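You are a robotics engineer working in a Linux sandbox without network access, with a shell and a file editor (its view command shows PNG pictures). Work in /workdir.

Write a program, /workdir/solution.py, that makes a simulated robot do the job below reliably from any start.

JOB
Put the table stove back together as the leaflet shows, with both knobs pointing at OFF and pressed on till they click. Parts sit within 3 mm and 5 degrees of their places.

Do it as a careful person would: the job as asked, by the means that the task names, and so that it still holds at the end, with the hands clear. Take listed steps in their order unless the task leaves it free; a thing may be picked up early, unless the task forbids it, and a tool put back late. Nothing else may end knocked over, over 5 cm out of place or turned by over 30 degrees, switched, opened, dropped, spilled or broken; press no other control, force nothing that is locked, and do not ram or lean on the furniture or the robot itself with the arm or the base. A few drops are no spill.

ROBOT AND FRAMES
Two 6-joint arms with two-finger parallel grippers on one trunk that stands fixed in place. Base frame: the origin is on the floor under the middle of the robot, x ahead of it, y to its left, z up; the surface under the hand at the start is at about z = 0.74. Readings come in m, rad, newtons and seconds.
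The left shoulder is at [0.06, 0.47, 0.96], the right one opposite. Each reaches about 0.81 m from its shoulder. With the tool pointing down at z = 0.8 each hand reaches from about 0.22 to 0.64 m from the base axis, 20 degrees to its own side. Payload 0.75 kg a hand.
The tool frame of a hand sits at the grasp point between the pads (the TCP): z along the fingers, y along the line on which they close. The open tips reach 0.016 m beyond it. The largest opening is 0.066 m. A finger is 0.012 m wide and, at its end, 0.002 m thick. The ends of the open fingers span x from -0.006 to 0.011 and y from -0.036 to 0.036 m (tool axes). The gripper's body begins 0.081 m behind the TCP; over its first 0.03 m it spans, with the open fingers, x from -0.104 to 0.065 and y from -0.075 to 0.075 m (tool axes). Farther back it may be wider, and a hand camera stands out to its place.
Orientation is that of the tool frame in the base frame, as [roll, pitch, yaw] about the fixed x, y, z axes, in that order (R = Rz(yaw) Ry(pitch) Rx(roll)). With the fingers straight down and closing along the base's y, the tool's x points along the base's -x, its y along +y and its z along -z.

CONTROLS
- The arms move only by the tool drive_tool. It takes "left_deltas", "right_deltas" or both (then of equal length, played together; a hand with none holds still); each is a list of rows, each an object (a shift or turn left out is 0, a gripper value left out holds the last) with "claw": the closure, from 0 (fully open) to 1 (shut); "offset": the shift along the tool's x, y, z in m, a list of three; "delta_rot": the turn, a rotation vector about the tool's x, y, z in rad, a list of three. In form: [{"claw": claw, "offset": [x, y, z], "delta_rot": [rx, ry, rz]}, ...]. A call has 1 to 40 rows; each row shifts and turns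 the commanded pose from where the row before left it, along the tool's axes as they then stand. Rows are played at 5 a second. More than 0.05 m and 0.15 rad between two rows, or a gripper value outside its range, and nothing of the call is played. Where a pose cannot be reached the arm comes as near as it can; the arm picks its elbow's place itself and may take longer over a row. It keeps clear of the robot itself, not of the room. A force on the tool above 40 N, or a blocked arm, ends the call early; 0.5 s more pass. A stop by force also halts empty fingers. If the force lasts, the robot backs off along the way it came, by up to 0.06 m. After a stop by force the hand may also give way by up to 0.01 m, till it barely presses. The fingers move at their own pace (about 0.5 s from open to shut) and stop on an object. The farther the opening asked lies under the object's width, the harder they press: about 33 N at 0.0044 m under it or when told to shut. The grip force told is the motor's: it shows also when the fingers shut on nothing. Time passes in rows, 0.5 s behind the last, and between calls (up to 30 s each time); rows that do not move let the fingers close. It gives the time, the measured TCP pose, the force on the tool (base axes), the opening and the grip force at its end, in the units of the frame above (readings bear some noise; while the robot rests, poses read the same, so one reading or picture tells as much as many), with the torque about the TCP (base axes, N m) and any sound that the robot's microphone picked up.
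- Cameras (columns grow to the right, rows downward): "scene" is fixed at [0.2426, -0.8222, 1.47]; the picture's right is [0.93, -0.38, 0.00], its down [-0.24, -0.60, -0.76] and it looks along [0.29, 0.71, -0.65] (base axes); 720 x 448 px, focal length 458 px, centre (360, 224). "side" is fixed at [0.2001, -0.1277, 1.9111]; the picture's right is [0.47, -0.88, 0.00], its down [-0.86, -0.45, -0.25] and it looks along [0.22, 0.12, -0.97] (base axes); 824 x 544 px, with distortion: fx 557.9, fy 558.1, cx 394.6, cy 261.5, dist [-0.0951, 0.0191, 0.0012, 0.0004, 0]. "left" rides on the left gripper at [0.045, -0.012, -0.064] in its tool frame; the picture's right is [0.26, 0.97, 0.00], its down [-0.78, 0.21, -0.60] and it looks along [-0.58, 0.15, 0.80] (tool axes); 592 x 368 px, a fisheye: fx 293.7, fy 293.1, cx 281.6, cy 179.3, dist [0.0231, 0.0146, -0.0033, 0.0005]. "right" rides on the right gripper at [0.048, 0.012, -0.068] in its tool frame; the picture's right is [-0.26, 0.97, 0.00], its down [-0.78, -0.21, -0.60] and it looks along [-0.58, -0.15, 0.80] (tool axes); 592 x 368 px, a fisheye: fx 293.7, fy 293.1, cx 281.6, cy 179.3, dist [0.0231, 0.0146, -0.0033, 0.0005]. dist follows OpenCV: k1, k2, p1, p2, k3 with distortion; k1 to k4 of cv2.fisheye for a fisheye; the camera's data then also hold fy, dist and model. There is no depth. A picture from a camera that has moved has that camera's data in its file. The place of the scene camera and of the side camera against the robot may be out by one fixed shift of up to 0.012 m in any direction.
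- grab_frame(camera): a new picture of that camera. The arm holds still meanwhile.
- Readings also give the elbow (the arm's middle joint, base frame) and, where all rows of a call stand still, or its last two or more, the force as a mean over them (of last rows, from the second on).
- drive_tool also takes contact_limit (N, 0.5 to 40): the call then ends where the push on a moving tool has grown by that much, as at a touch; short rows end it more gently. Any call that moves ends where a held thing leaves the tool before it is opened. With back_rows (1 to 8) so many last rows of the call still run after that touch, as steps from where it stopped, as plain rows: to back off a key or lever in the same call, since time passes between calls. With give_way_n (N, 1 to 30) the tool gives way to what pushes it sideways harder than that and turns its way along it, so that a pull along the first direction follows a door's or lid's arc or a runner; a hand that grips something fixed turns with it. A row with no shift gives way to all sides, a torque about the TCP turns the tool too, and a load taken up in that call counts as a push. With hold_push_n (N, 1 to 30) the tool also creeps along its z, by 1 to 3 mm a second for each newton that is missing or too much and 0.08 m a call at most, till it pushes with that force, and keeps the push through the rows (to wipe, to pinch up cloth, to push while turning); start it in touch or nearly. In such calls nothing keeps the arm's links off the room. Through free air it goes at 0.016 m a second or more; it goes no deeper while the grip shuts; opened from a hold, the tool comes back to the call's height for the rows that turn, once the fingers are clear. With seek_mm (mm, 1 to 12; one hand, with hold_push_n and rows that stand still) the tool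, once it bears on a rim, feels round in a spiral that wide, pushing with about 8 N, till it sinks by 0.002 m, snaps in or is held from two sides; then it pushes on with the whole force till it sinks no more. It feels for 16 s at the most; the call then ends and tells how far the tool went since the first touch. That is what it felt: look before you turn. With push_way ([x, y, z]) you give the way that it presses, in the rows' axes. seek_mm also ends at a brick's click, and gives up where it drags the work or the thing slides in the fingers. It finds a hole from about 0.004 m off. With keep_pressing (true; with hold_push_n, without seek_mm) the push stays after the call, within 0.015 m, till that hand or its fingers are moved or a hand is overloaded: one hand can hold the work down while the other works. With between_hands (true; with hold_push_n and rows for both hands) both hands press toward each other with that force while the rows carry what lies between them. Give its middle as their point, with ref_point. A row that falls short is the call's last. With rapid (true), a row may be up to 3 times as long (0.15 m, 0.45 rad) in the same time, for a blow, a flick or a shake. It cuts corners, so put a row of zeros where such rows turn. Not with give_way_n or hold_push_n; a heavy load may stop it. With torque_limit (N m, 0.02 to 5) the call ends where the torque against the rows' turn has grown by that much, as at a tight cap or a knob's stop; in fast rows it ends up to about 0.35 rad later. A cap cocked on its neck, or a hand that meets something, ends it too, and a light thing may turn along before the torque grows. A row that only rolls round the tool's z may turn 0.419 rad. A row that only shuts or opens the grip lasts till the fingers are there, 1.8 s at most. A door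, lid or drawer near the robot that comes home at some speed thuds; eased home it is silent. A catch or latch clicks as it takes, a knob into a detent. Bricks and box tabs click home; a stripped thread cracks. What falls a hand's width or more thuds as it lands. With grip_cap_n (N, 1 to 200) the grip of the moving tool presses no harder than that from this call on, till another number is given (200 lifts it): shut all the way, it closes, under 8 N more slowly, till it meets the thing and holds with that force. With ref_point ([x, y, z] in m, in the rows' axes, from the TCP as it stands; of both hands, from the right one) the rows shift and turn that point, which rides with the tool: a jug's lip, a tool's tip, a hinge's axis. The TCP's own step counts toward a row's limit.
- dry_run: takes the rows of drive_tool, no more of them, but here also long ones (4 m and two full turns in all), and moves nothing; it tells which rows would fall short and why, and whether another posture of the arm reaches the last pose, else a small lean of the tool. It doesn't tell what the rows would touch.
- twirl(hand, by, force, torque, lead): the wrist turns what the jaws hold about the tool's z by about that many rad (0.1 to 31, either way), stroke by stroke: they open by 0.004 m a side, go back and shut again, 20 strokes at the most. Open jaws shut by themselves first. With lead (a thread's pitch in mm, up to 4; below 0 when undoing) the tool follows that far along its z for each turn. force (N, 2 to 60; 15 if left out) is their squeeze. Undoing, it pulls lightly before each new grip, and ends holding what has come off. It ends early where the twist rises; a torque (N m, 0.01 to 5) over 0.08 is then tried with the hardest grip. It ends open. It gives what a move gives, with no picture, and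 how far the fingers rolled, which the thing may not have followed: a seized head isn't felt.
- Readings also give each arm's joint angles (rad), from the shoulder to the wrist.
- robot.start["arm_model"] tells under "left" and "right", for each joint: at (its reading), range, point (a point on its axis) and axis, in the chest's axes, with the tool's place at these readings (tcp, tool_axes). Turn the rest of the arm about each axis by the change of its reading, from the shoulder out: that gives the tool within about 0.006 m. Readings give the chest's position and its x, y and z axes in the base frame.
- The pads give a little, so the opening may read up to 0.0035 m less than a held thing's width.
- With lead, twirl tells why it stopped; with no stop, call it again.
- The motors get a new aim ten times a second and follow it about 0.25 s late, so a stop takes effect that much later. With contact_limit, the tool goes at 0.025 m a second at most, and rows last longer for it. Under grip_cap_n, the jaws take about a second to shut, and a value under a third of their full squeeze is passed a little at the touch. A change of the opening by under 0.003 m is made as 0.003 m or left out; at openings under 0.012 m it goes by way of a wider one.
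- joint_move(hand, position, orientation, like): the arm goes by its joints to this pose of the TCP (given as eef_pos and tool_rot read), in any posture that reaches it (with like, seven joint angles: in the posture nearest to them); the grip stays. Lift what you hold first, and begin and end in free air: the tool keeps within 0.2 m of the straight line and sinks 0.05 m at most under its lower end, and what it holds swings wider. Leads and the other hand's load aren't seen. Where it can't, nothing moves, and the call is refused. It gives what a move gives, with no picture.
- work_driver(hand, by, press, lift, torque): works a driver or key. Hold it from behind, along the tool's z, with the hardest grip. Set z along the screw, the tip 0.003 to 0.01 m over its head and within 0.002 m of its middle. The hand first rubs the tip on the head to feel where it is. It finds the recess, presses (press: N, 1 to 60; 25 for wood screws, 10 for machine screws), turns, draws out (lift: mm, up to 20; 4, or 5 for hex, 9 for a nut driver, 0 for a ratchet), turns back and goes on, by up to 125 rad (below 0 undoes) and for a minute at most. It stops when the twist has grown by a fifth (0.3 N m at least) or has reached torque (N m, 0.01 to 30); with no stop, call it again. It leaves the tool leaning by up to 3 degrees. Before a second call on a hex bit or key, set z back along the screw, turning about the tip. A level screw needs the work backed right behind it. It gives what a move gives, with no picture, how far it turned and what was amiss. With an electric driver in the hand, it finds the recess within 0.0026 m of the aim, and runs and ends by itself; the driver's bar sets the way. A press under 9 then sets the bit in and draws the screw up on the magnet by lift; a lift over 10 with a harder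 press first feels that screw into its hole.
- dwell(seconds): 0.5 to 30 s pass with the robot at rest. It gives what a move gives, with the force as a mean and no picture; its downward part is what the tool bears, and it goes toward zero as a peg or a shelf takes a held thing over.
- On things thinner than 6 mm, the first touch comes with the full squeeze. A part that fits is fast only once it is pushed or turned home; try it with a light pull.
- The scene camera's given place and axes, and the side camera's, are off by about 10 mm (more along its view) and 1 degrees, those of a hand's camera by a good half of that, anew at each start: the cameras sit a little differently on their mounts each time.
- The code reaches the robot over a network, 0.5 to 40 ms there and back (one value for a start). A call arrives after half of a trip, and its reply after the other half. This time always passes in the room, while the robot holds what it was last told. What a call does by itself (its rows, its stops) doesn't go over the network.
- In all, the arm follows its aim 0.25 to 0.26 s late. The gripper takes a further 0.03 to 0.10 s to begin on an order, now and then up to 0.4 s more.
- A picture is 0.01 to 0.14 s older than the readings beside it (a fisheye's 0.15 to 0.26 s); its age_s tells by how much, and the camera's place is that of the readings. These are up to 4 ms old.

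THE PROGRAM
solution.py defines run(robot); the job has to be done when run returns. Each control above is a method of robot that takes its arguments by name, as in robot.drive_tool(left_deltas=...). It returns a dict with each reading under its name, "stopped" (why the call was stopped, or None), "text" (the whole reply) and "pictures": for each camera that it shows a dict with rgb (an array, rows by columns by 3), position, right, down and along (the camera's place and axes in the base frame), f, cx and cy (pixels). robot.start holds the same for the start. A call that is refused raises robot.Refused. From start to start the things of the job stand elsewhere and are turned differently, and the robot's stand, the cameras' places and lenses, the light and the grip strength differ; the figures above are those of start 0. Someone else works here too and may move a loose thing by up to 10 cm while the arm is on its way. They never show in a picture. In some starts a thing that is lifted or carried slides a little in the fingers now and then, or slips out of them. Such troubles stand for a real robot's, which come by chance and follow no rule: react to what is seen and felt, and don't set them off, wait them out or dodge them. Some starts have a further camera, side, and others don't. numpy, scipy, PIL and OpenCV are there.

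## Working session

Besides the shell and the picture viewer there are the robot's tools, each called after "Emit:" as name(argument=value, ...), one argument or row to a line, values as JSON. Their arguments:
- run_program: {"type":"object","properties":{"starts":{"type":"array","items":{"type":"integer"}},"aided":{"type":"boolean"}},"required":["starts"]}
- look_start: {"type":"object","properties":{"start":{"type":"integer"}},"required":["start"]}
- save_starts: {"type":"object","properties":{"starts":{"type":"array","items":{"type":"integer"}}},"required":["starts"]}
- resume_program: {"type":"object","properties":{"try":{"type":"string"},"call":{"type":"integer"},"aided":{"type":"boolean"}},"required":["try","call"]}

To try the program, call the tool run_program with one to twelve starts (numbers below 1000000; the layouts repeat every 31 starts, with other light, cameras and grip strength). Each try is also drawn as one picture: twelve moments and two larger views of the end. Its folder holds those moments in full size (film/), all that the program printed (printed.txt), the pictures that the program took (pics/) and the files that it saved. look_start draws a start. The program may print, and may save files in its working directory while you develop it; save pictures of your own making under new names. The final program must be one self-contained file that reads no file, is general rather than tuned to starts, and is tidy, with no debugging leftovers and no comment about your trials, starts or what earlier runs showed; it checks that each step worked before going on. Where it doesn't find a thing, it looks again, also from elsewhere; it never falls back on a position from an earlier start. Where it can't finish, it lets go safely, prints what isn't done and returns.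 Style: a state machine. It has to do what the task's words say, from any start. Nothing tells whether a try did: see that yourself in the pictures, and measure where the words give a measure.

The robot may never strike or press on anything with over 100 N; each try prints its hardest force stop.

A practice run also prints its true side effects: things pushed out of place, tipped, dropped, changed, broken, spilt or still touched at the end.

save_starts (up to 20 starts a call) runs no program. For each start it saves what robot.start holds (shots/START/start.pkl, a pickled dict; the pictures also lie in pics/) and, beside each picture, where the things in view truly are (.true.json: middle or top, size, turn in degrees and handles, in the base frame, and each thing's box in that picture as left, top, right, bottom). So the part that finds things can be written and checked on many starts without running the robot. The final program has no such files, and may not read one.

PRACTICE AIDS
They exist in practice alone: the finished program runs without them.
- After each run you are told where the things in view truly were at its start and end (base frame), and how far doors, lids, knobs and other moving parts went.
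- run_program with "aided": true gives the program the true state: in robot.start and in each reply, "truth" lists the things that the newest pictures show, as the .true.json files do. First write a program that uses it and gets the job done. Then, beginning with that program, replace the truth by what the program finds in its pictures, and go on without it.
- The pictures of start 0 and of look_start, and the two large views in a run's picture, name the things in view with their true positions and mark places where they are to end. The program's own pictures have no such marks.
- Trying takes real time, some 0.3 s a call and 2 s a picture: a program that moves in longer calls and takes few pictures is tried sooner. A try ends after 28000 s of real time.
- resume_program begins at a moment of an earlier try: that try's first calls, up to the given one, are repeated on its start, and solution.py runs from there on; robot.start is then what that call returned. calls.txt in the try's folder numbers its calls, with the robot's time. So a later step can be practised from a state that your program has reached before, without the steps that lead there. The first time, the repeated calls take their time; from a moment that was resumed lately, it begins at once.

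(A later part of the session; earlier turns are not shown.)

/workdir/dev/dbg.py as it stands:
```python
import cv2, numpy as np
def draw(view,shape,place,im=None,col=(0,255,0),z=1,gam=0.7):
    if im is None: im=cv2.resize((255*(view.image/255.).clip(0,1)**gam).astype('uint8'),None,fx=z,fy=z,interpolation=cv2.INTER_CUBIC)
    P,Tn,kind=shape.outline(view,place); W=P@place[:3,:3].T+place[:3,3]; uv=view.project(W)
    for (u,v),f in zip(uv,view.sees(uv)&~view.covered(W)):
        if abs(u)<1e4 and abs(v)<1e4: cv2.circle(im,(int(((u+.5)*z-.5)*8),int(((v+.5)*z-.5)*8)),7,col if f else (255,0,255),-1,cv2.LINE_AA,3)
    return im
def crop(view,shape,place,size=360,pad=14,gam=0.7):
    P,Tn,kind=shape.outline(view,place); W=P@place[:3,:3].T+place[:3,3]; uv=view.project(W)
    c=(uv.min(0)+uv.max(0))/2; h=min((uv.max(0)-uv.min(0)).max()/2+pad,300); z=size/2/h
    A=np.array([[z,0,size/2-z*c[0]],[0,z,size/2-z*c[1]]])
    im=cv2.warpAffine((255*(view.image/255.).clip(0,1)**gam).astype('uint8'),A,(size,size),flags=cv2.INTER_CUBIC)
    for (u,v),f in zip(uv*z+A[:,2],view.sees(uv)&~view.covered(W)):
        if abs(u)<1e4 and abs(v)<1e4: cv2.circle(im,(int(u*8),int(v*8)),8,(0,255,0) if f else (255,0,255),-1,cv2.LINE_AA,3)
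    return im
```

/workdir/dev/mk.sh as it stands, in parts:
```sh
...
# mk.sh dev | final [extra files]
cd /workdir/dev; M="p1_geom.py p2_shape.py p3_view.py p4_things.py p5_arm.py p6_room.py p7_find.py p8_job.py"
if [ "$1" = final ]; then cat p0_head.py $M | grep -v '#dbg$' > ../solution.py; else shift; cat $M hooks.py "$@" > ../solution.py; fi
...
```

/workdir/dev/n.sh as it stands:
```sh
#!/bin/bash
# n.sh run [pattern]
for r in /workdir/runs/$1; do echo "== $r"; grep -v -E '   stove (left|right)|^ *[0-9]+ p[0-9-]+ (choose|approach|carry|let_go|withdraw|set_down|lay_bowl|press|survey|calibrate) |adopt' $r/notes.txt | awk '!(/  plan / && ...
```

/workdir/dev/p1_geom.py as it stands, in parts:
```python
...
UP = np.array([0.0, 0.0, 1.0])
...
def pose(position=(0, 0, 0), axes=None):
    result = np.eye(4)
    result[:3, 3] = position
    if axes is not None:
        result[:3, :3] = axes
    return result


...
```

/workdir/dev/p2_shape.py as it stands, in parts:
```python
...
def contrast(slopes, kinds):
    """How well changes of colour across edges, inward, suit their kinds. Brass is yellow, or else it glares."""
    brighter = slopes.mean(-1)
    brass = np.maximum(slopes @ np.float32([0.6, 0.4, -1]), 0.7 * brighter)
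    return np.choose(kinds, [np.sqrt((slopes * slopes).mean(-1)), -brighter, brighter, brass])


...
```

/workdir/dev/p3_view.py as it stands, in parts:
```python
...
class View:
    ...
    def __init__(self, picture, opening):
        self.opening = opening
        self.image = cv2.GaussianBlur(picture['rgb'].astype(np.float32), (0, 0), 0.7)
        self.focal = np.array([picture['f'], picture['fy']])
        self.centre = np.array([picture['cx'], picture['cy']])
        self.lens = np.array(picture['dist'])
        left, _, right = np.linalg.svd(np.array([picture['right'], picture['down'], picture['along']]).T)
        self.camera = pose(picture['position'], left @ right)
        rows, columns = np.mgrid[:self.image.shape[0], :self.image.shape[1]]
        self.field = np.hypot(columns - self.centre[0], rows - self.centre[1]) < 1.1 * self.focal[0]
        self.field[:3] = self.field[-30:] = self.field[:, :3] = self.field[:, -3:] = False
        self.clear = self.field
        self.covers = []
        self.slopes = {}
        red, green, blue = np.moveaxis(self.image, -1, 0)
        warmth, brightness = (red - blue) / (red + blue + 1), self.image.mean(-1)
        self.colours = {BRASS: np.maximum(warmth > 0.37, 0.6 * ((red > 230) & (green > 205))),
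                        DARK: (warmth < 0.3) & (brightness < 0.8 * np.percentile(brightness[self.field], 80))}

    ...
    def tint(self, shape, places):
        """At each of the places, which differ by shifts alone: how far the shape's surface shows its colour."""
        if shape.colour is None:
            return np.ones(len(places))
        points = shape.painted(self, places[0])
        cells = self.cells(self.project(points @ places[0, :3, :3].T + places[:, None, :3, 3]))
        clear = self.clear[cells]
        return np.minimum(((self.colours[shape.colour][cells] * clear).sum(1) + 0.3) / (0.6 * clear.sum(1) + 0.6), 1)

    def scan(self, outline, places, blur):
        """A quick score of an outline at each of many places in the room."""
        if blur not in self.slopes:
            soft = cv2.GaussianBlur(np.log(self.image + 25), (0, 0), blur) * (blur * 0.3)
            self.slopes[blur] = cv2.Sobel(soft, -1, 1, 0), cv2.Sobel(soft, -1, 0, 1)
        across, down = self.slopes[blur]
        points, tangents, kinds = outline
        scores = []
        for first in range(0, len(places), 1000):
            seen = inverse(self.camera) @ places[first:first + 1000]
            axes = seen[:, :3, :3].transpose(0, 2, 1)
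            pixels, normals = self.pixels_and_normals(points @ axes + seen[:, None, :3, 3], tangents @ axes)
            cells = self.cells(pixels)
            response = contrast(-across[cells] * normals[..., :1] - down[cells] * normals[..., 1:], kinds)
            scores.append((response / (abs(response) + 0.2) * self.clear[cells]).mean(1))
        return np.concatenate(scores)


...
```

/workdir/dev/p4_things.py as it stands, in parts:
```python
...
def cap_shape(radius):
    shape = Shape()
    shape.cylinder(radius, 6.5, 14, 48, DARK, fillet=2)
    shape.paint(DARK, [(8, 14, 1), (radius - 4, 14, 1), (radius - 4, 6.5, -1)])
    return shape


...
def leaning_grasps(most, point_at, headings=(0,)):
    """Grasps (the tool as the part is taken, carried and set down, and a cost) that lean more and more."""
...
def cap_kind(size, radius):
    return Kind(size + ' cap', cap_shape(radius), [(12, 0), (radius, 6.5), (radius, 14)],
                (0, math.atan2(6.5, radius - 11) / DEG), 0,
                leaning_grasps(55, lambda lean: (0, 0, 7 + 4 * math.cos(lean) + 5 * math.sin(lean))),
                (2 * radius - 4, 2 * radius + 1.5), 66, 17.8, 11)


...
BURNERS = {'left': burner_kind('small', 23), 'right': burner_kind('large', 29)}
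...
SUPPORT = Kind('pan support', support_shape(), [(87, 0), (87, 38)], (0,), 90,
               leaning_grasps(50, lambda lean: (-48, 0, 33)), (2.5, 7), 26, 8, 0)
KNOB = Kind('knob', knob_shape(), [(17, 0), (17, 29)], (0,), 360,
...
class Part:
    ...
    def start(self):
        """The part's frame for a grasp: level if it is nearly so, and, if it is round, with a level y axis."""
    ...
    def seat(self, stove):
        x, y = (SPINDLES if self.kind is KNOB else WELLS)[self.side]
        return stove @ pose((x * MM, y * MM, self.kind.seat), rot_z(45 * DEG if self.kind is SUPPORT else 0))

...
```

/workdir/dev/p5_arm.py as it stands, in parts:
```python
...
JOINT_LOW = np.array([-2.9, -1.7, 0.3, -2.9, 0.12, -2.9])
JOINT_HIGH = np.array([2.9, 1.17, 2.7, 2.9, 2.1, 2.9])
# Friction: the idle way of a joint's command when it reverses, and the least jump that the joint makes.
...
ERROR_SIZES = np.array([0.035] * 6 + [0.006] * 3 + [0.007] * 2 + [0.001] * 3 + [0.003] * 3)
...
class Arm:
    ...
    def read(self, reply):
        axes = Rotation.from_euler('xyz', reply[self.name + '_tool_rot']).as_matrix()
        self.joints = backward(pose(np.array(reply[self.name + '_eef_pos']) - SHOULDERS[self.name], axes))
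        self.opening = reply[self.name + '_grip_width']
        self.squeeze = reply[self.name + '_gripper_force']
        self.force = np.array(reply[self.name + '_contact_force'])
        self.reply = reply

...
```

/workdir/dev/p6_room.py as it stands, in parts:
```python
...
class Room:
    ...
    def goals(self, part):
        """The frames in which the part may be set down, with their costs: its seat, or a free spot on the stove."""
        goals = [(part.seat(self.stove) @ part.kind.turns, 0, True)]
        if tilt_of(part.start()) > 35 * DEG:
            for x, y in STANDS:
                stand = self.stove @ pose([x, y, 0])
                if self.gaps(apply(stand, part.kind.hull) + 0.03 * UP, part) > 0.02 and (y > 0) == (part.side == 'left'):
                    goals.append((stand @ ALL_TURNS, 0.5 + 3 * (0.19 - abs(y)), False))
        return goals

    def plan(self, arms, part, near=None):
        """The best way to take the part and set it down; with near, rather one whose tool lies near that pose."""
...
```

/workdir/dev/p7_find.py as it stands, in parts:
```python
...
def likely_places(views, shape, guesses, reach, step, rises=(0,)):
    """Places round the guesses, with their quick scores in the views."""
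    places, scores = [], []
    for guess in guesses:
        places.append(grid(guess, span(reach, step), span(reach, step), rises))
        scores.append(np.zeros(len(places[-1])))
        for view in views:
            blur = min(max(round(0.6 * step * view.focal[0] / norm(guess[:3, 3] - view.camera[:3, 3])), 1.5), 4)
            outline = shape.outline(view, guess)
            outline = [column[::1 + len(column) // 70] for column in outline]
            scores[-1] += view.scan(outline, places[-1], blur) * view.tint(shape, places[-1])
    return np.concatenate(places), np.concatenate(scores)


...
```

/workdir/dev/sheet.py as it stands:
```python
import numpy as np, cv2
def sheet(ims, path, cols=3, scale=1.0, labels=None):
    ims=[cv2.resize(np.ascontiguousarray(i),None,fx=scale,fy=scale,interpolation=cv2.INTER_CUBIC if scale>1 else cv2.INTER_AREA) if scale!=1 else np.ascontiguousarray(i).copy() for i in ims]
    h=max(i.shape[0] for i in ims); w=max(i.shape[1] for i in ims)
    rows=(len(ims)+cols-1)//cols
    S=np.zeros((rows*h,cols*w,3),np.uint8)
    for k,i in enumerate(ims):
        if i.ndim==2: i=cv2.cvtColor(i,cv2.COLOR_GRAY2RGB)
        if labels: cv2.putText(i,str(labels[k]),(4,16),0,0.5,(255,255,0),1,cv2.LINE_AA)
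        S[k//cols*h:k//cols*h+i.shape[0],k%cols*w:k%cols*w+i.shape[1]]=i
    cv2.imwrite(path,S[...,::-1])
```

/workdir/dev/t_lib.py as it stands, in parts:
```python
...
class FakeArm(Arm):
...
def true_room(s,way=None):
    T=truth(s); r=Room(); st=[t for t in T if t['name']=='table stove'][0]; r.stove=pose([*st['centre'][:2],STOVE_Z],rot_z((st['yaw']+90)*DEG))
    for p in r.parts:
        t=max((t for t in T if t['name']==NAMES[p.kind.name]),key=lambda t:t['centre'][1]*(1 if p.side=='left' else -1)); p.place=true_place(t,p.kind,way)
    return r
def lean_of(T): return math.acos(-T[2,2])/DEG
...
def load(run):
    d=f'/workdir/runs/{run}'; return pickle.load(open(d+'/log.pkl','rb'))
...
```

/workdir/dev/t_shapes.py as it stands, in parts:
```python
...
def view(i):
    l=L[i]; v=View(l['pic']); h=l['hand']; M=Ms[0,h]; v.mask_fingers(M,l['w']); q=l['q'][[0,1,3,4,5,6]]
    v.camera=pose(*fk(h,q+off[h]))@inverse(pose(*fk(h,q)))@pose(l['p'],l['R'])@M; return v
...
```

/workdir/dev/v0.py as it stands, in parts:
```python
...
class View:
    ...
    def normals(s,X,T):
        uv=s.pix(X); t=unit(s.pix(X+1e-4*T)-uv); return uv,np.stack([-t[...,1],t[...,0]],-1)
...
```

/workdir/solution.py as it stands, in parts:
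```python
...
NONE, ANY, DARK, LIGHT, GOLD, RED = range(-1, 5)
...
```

View /tmp/a.png

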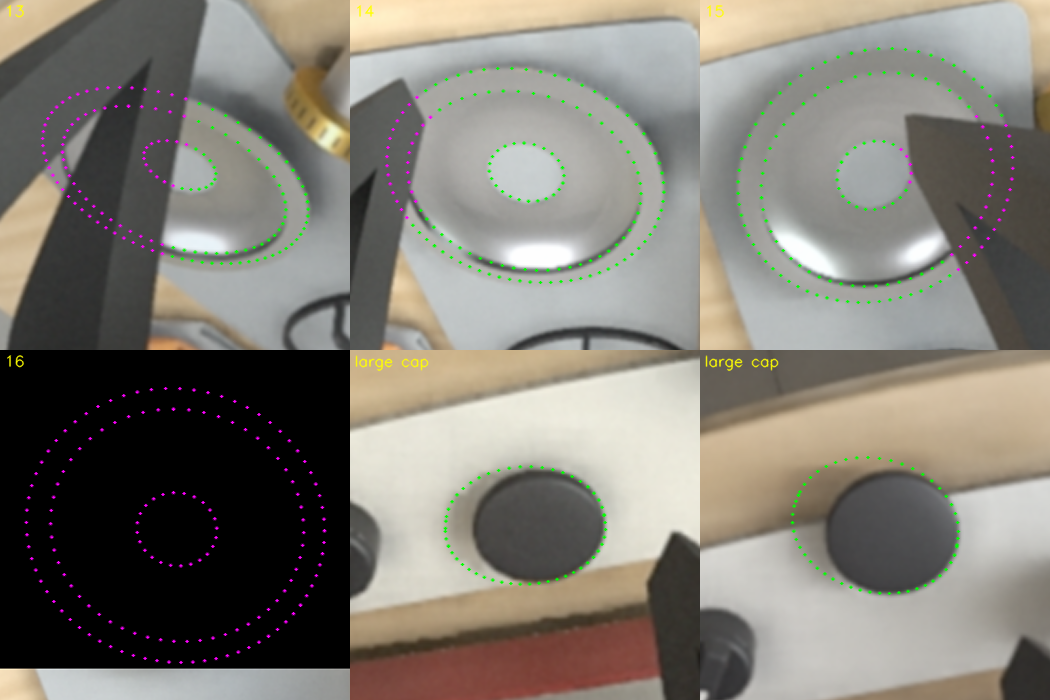

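```bash
cd /workdir/dev; python - <<'E'
s=open('p3_view.py').read()
s=s.replace('''            response = contrast(-across[cells] * normals[..., :1] - down[cells] * normals[..., 1:], kinds)
            scores.append((response / (abs(response) + 0.2) * self.clear[cells]).mean(1))
''','''            rightward, downward = across[cells], down[cells]
            inward = contrast(-rightward * normals[..., :1] - downward * normals[..., 1:], kinds)
            sideways = contrast(rightward * normals[..., 1:] - downward * normals[..., :1], ANY)
            scores.append(((inward - sideways) / (abs(inward) + sideways + 0.1) * self.clear[cells]).mean(1))
''')
s=s.replace("brightness < 0.8 * np.percentile","brightness < 0.62 * np.percentile")
s=s.replace("np.maximum(warmth > 0.37, 0.6 * ((red > 230) & (green > 205)))","np.maximum(1.4 * (warmth > 0.37), 0.85 * ((red > 230) & (green > 205)))")
s=s.replace("/ (0.6 * clear.sum(1) + 0.6), 1)","/ (0.87 * clear.sum(1) + 0.6), 1)")
open('p3_view.py','w').write(s)
s=open('p4_things.py').read()
s=s.replace("[(8, 14, 1), (radius - 4, 14, 1), (radius - 4, 6.5, -1)]","[(radius - 3, 14, 1), (radius - 3, 6.5, -1)]")
open('p4_things.py','w').write(s)
s=open('p7_find.py').read()
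s=s.replace("view.scan(outline, places[-1], blur) * view.tint(shape, places[-1])","np.maximum(view.scan(outline, places[-1], blur), 0) * view.tint(shape, places[-1])")
open('p7_find.py','w').write(s)
E
export OMP_NUM_THREADS=1 OPENBLAS_NUM_THREADS=1; python t_sur.py 020 021
```

```text
020_start0 |dbo 0.86(2,0) 0.83(1,0) x0.52 |sbu 0.75(1,1) x0.50 |lbu 0.70(1,1) |sca 0.86(1,2) x0.47 |lca 0.72(2,1) x0.51 |psu 0.79(0,0) 0.75(1,0) |kkn 0.83(1,3) 0.68(1,3) 52s
020_start3 |dbo 0.86(2,1) 0.79(2,0) x0.45 |sbu 0.71(0,1) |lbu 0.69(2,1) |sca 0.89(1,2) x0.45 |lca 0.78(0,1) x0.47 |psu 0.81(1,0) 0.82(1,0) |kkn 0.80(1,3) 0.73(1,2) 58s
021_start1 |dbo 0.82(1,1) 0.81(2,0) x0.45 |sbu 0.67(1,1) x0.47 |lbu 0.74(1,0) |sca 0.90(3,2) x0.46 |lca 0.69(2,0) x0.44 |psu 0.79(1,1) 0.79(2,0) |kkn 0.76(2,2) 0.75(0,1) x0.48 55s
021_start17 |dbo 0.68(4,1) 0.78(2,0) x0.47 |sbu 0.61(1,2) |lbu 0.73(1,1) x0.49 |sca 0.78(2,1) x0.46 |lca 0.70(3,1) x0.49 |psu 0.81(3,0) 0.79(1,0) |kkn 0.73(2,2) 0.64(1,8) x0.43 53s
021_start2 |dbo 0.82(1,1) 0.78(2,0) x0.47 |sbu 0.65(1,0) x0.52 |lbu 0.71(1,0) x0.46 |sca 0.81(1,5) x0.49 |lca 0.71(2,1) x0.53 |psu 0.82(1,-0) 0.77(2,0) |kkn 0.75(1,2) 0.68(0,2) x0.43 57s
021_start5 |dbo 0.81(3,0) 0.77(1,1) x0.56 |sbu 0.61(2,1) x0.48 |lbu 0.71(1,-0) |sca 0.72(1,2) x0.49 |lca 0.73(1,0) x0.43 |psu 0.81(2,0) 0.80(2,0) |kkn 0.79(1,3) 0.75(1,2) 53s
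```

```bash
cd /workdir; dev/n.sh '021_start[125]' 'rest|press|down|take' | awk '/take/{t=$3 " " $4 " " $5; next} /==/{print;next} {if($2=="down") printf "%s", t ": " $0; else {$1=""; print $0}}' | sed -E 's/p[0-9]+ down//' | cut -c1-230; dev/n.sh 021_start2 | grep -A9 'p57 pre'
```

```text
== /workdir/runs/021_start1
left small burner:  [0.3 -0.6 0.6] (-0.3,0.1,25.3)F2 (-0.6,0.4,21.0)F3 (-0.6,0.3,15.4)F1 (1.1,-0.7,12.7)F4 (-0.1,-0.4,5.3)F1 (1.3,-0.7,4.6)F3 (0.4,-0.2,2.5)F1 rest [0.4 -0.2 2.5 -1.2 -2.5 -4.] [-4.1 2.6 1.3]
right large burner:  [0.7 -0.2 0.3] (2.2,0.0,26.3)F3 (0.7,1.3,23.1)F2 (0.1,1.5,20.8)F2 (0.4,0.4,17.7)F2 (0.6,0.2,15.6)F3 (0.4,0.2,11.8)F3 (-0.4,0.2,7.1)F2 (-0.5,0.3,2.9)F2 (0.6,0.2,1.5)F3 rest [0.6 0.2 1.5 -3.5 -7. 4.4] [0.5 0.8 2
left small cap:  [0.7 -0.4 -0.2] (-0.5,0.0,6.6)F2 (0.6,-0.3,1.8)F3 rest [0.6 -0.3 1.8 -5.7 -7.2 -1.6] [4.1 -1.7 2.7]
right large cap:  [0. 0.2 -0.3] (0.9,-0.9,6.1)F2 (-0.6,-0.6,0.3)F0 rest [-0.6 -0.6 0.3 -1. 6.4 -5.5] [-11.6 -7.9 0.2]
left pan support:  [0.4 -0.1 -0.8] (-1.0,2.4,6.1)F-0 (1.3,-0.4,1.8)F0 rest [0.5 -0. 1.2 -3.1 4.9 -3.8] [-1.4 0.2 1.2]
right pan support:  [1.2 0.6 2.3] (2.5,2.2,10.3)F-0 (0.9,0.8,8.4)F-0 (0.5,0.5,5.4)F1 (-0.4,-0.4,1.0)F-0 rest [-0.4 -0.4 1. 0.5 1. 0.6] [-6.6 -3.5 -0.3]
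left knob :  [-0.6 2.1 -3.1] (-2.1,0.2,14.0)F2 (-1.0,0.6,10.7)F2 (-0.7,0.7,4.0)F1 (-0.5,-0.0,2.8)F5 (0.1,-0.3,1.3)F9 press [-11.8 10.9 20.7] 18.616145573342106
right knob :  [-0.2 -0.5 -0.4] (-0.2,-0.6,15.6)F1 (-0.3,-0.3,13.2)F2 (0.5,-0.1,11.3)F4 (0.5,0.0,11.2)F11 (0.7,0.3,11.1)F13 press [-1.6 0.9 18.6] 13.502690995587194
== /workdir/runs/021_start2
left small burner:  [-0.8 0.2 -0.1] (-1.2,0.5,0.9)F2 rest [-0.1 0.1 0.9 -11.2 1.3 -4.6] [-12.5 6. 3.]
left small burner:  [0.5 0.2 0.2] (1.0,-1.9,25.0)F-0 (-0.7,-0.7,22.4)F1 (0.3,-0.4,19.5)F3 (-1.2,-0.4,15.1)F2 (-0.1,-0.4,10.9)F3 (-0.4,0.1,6.1)F3 (-0.1,0.1,1.5)F5 rest [-0.1 0.1 1.5 7.1 -2.4 -2.9] [-4.7 2.1 4.6]
right large burner:  [0.4 -0.3 0.1] (-0.8,1.1,23.7)F1 (1.0,0.3,20.0)F2 (0.1,-0.1,17.9)F2 (-0.0,-0.1,14.1)F1 (0.3,-0.5,9.5)F2 (-0.1,-0.1,5.9)F1 (0.3,0.2,0.2)F2 rest [0.3 0.2 0.2 -3.8 0.7 1.2] [-2.3 -2.7 2.5]
left small cap:  [0.1 -0.2 -1.] (-0.9,-0.0,6.4)F2 (-0.7,0.9,0.7)F3 rest [-0.2 0.5 0.2 0.4 4.2 1.5] [-2. 1.2 2.]
right large cap:  [0.4 0. -0.5] (0.9,0.5,8.8)F2 (1.1,0.4,2.7)F-2 (1.0,0.3,0.4)F-2 rest [-0.4 -0.6 0.4 1.8 1.7 -0.3] [1.2 0.8 -5.5]
left pan support:  [0.5 -0.2 1.4] (0.0,-0.7,8.5)F0 (-1.2,-0.4,2.2)F-0 rest [0.2 -0.8 3.3 0.8 0.8 -5.4] [-5.3 3.8 -0.9]
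right pan support:  [2.6 1.5 2.8] (3.9,0.7,10.6)F1 (-0.9,-0.9,4.0)F-1 (1.0,0.1,3.4)F0 (0.5,-0.2,1.3)F-0 rest [0.5 -0.2 1.3 0.5 -2.5 2.1] [-2.5 -1. -0.1]
left knob :  [0. 0.3 -0.7] (2.3,-2.2,17.4)F2 (1.1,-1.7,14.7)F5 (0.1,0.0,13.0)F5 (0.3,-0.3,12.8)F9 (-0.5,0.5,3.0)F2 (-0.1,0.3,1.9)F4 press [-5. 4.6 21.5] 21.896410893930884
right knob :  [-0. -0.8 -0.1] (2.9,1.2,16.6)F2 (0.7,-0.2,11.3)F2 (-0.1,-0.4,8.7)F2 (0.1,-0.4,6.1)F3 (-0.0,-0.0,2.1)F2 press [-2.9 -2.9 19.1] 16.383169876158824
== /workdir/runs/021_start5
left small burner:  [2.4 -0.6 4.5] (1.0,-0.6,20.7)F2 (1.2,-0.1,15.4)F2 (-0.7,0.9,9.7)F0 (0.5,0.1,5.8)F3 (0.4,0.0,3.5)F3 (-0.2,0.5,0.7)F3 rest [-0.2 0.5 0.7 -0.9 -0.4 -2.7] [-12.5 7.3 3.3]
right large burner:  [-0.4 -0.1 0.8] (-0.5,-0.4,25.4)F-0 (0.3,-0.1,20.8)F0 (0.9,0.5,18.0)F2 (1.1,0.2,15.1)F2 (0.4,-0.3,10.0)F3 (0.5,-0.1,6.2)F3 (0.2,-0.1,2.0)F3 rest [0.2 -0.1 2. 2.6 0.8 -5.5] [-2. -1.5 2.8]
left small cap:  [0.1 -0.2 -1.3] (1.1,-2.5,11.9)F1 (-0.6,-1.2,9.4)F1 (1.3,-1.3,7.6)F2 (0.9,-0.3,2.2)F-1 rest [0.9 -0.3 2.2 1.9 1.9 3.7] [-14.7 9.5 -1.2]
right large cap:  [-0.9 -0. -0.1] (1.8,-0.3,6.9)F2 (0.1,-0.1,0.1)F4 rest [0.1 -0.1 0.1 0.5 -2.9 0.] [11.1 6.4 4.]
left pan support:  [-0.4 -0.1 -0.7] (0.3,0.4,11.2)F0 (-0.1,0.9,8.8)F-0 (0.2,0.9,3.1)F1 (-0.0,1.0,1.9)F0 rest [-0.2 -0.6 1.5 -5.8 5.7 -4.6] [4.9 -2.6 -4.3]
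right pan support:  [0.3 -0. -1.4] (0.5,1.0,11.3)F-2 (1.7,2.0,10.1)F-2 (1.4,1.5,8.5)F3 (-0.6,0.6,2.5)F2 rest [-0.6 0.6 2.5 0.1 3.3 2.8] [-7.1 -5. 1.7]
left knob :  [0.6 0.5 0.5] (-0.5,-1.7,14.7)F0 (-0.0,-1.1,11.9)F5 (0.4,-1.1,11.7)F3 (0.5,-1.2,11.6)F9 press [-0.9 0.3 18.5] 14.299087591159152
right knob :  [-0.1 -0.6 0.3] (1.2,1.5,13.6)F-0 (1.2,1.4,13.4)F10 (0.9,1.2,12.7)F6 press [-4.4 -2.5 22.2] 18.54529439081363
p57 pre right pan support s0.66 q0.78/66 at [36.7 -366. -39.5] tilt 0 moved [0.7 0.1 0.9]
p57 take right pan support
p57 miss [0. -0.7 0.6 0.4 0.1 2.]
p57 closed 4.6 29
p58 load w 4.6 q0.97/31 [0.4 -0.5 -0.1 -4.5 -4.7 -1.4] TRUE [1.8 0.6 -1.2] tilt 1 yaw 45 z -25
p59 load w 4.6 q0.88/28 [-0.2 0.3 -0.1 3. -0.7 -3.] TRUE [1.1 1.3 -2.] tilt 1 yaw 45 z 21
p59 stove q0.62/15 [0.2 -0.3 0.4]
p59 down [2.6 1.5 2.8] (3.9,0.7,10.6)F1 (-0.9,-0.9,4.0)F-1 (1.0,0.1,3.4)F0 (0.5,-0.2,1.3)F-0
p59 rest [0.5 -0.2 1.3 0.5 -2.5 2.1] [-2.5 -1. -0.1]
p60 after q0.76/93 [2.5 -1. 0.9] tilt 0.3 yaw 45.9 TRUE [2.8 0.4 -0.] tilt 0 yaw 45 z 0
```

```bash
cd /workdir/dev; python - <<'E'
s=open('p5_arm.py').read()
s=s.replace("JOINT_HIGH = np.array([2.9, 1.17,","JOINT_HIGH = np.array([2.9, 1.21,")
open('p5_arm.py','w').write(s)
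s=open('p4_things.py').read()
s=s.replace("leaning_grasps(55, lambda lean: (0, 0, 7 + 4","leaning_grasps(65, lambda lean: (0, 0, 7 + 4").replace("leaning_grasps(50, lambda lean: (-48","leaning_grasps(60, lambda lean: (-48")
open('p4_things.py','w').write(s)
s=open('p6_room.py').read()
s=s.replace('''        goals = [(part.seat(self.stove) @ part.kind.turns, 0, True)]
''','''        seats = part.seat(self.stove) @ part.kind.turns
        goals = [(seats, 0, True)]
        if part.kind in BURNERS.values():
            goals += [(seats @ pose(rise * UP), 100 * rise, True) for rise in (0.009, 0.017)]
''')
open('p6_room.py','w').write(s)
E
cat > t_plan.py <<'E'
exec(open('/workdir/dev/t_lib.py').read())
rng=np.random.default_rng(1)
for s in map(int,sys.argv[1:]):
    arms=[FakeArm(n,rng.normal(size=17)*ERROR_SIZES*.8) for n in ('left','right')]
    r=true_room(s); o=f'{s:2d}'; t0=time.time()
    for p in r.parts:
        pl=r.plan(arms,p)
        if pl and not pl.final:
            o+=f' [{pl.cost:.1f} {lean_of(pl.start@pl.take):.0f}>{lean_of(pl.goal@pl.give):.0f}]'; p.place=pl.goal; pl=r.plan(arms,p)
        o+=f' {pl.arm.name[0]}{pl.cost:.1f}/{lean_of(pl.goal@pl.give):.0f}' if pl else ' NONE'
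        if pl and pl.goal[2,3]>p.seat(r.stove)[2,3]+.001: o+=f'+{(pl.goal[2,3]-p.seat(r.stove)[2,3])*1000:.0f}'
        p.place=p.seat(r.stove)
    print(o,f'{time.time()-t0:.1f}s')
E
python t_plan.py 10 10 10 10 10 10 10 10 10 10 2 2 15 15 18 18; cd ..; python -c "
import pickle,glob,numpy as np
np.set_printoptions(suppress=True,precision=0,linewidth=200)
for f in sorted(glob.glob('runs/02*/log.pkl')):
    L=pickle.load(open(f,'rb'))
    print(f[5:16],*[L['arms'][n][0][:6]*1000 for n in L['arms']])
print(pickle.load(open('shots/10/start.pkl','rb'))['arm_model']['left'])
" | cut -c1-900
```

```text
10 l0.7/40 r0.2/35 l4.5/60+9 r0.6/35 l6.0/60 r0.6/30 l3.6/40 r0.4/25 r1.4/30 r0.3/15 2.3s
10 l0.7/40 r0.2/35 l4.4/60+9 r0.6/30 l5.9/60 r0.6/30 l3.4/40 r0.4/20 r1.2/25 r0.2/15 2.3s
10 l0.7/40 r0.2/35 l4.3/60+9 r0.7/35 l5.8/60 r0.6/35 l3.4/40 r0.5/25 r1.3/30 r0.2/15 2.5s
10 l0.4/35 r0.1/35 l2.7/55 r0.6/30 l2.6/55 r0.6/30 l2.2/35 r0.5/25 r1.1/30 r0.2/15 2.7s
10 l0.8/40 r0.1/35 l4.9/60+17 r0.6/30 l6.2/60 r0.6/30 l3.6/40 r0.5/25 r1.1/25 r0.2/15 2.7s
10 l0.6/35 r0.2/35 l3.4/55+9 r0.8/35 l2.9/55 r0.7/35 l3.2/40 r0.7/30 r1.6/30 r0.3/20 2.7s
10 l0.6/35 r0.2/35 l3.0/55 r0.6/30 l2.9/55 r0.6/30 l3.0/35 r0.4/20 r1.3/30 r0.2/15 2.7s
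10 l0.6/35 r0.2/35 l2.9/55 r0.7/35 l2.8/55 r0.6/35 l2.4/35 r0.5/25 r1.4/30 r0.3/15 2.6s
10 l0.6/40 r0.2/35 l4.3/60+9 r0.7/35 l5.8/60 r0.7/35 l3.5/40 r0.5/25 r1.5/30 r0.3/15 2.6s
10 l0.7/40 r0.2/35 l4.4/60+9 r0.6/30 l5.9/60 r0.6/30 l3.3/40 r0.5/20 r1.0/25 r0.2/15 2.6s
 2 l0.1/35 r0.1/35 [1.0 29>50] l0.7/35 r0.4/30 l0.6/40 r0.5/20 l1.1/35 r0.2/15 l1.1/35 r0.2/15 4.0s
 2 l0.2/35 r0.2/35 [1.0 29>50] l1.0/40 r0.4/30 l0.8/40 r0.5/20 l1.6/35 r0.2/15 r1.6/25 r0.2/15 3.7s
15 l0.2/35 r0.1/35 [1.1 18>65] l0.4/25 r0.8/40 l0.6/25 r1.0/40 l0.3/15 r0.4/25 l0.3/15 r1.1/35 3.3s
15 l0.2/35 r0.1/35 [1.1 10>70] l0.3/25 r0.7/35 l0.4/20 r1.0/35 l0.2/10 r0.4/25 l0.2/10 r1.1/35 3.2s
18 l0.2/35 r0.2/35 l0.8/40 r0.5/25 l1.0/35 r0.5/25 l0.4/25 r0.2/15 l1.4/35 r0.2/15 2.6s
18 l0.2/35 r0.2/35 l0.9/40 r0.5/25 l1.0/35 r0.5/25 l0.4/30 r0.2/15 l1.4/35 r0.2/15 2.7s
020_start0/ [-14. -10.  11.  57.  25.  30.] [-5.  4.  0. 26. 27.  9.]
020_start3/ [ 17.   3.   3. -56. -17.  44.] [ -7.   0.   8.  10. -23.  10.]
021_start1/ [ 5. -3.  6.  3. 38. 70.] [-18.  -5.   6.  76.   7.  43.]
021_start17 [ 23. -10.   6. -95.  -6. -69.] [-20.  -9.  -1.  22.  49. -25.]
021_start2/ [ -8.  -2.  -3.   7. -30.  27.] [-17.  -3.   4.  21.   7. -67.]
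021_start5/ [  7. -10.  -0.   4.   6. -30.] [ -1.  -3.  -0.  16. -28.  20.]
{'at': [1.08228, 0.47298, 0.0, 0.92433, -0.00017, 1.76889, 1.076], 'range': [[-3.05433, 3.05433], [-1.81514, 1.22173], [0.0, 0.0], [0.03491, 3.10669], [-3.05433, 3.05433], [-1.8326, 2.19911], [-3.05433, 3.05433]], 'point': [[0.06, 0.47, -0.0481], [0.06, 0.47, 0.0], [0.06, 0.47, 0.0], [0.149, 0.3025, 0.2399], [0.2415, 0.1285, 0.2744], [0.2877, 0.0415, 0.2917], [0.2865, 0.0438, 0.1869]], 'axis': [[0.0, 0.0, -1.0], [0.8831, 0.4693, 0.0], [0.0, 0.0, 0.0], [0.8831, 0.4693, 0.0], [-0.4622, 0.8698, -0.1725], [0.883, 0.4693, 0.0002], [0.0114, -0.022, 0.9997]], 'slides': [False, False, False, False, False, False, False], 'tcp': [0.2855, 0.0459, 0.092], 'tool_axes': [[-0.9999, 0.0053, 0.0108], [0.0056, 0.9997, 0.0219], [-0.0106, 0.022, -0.9997]]}
```

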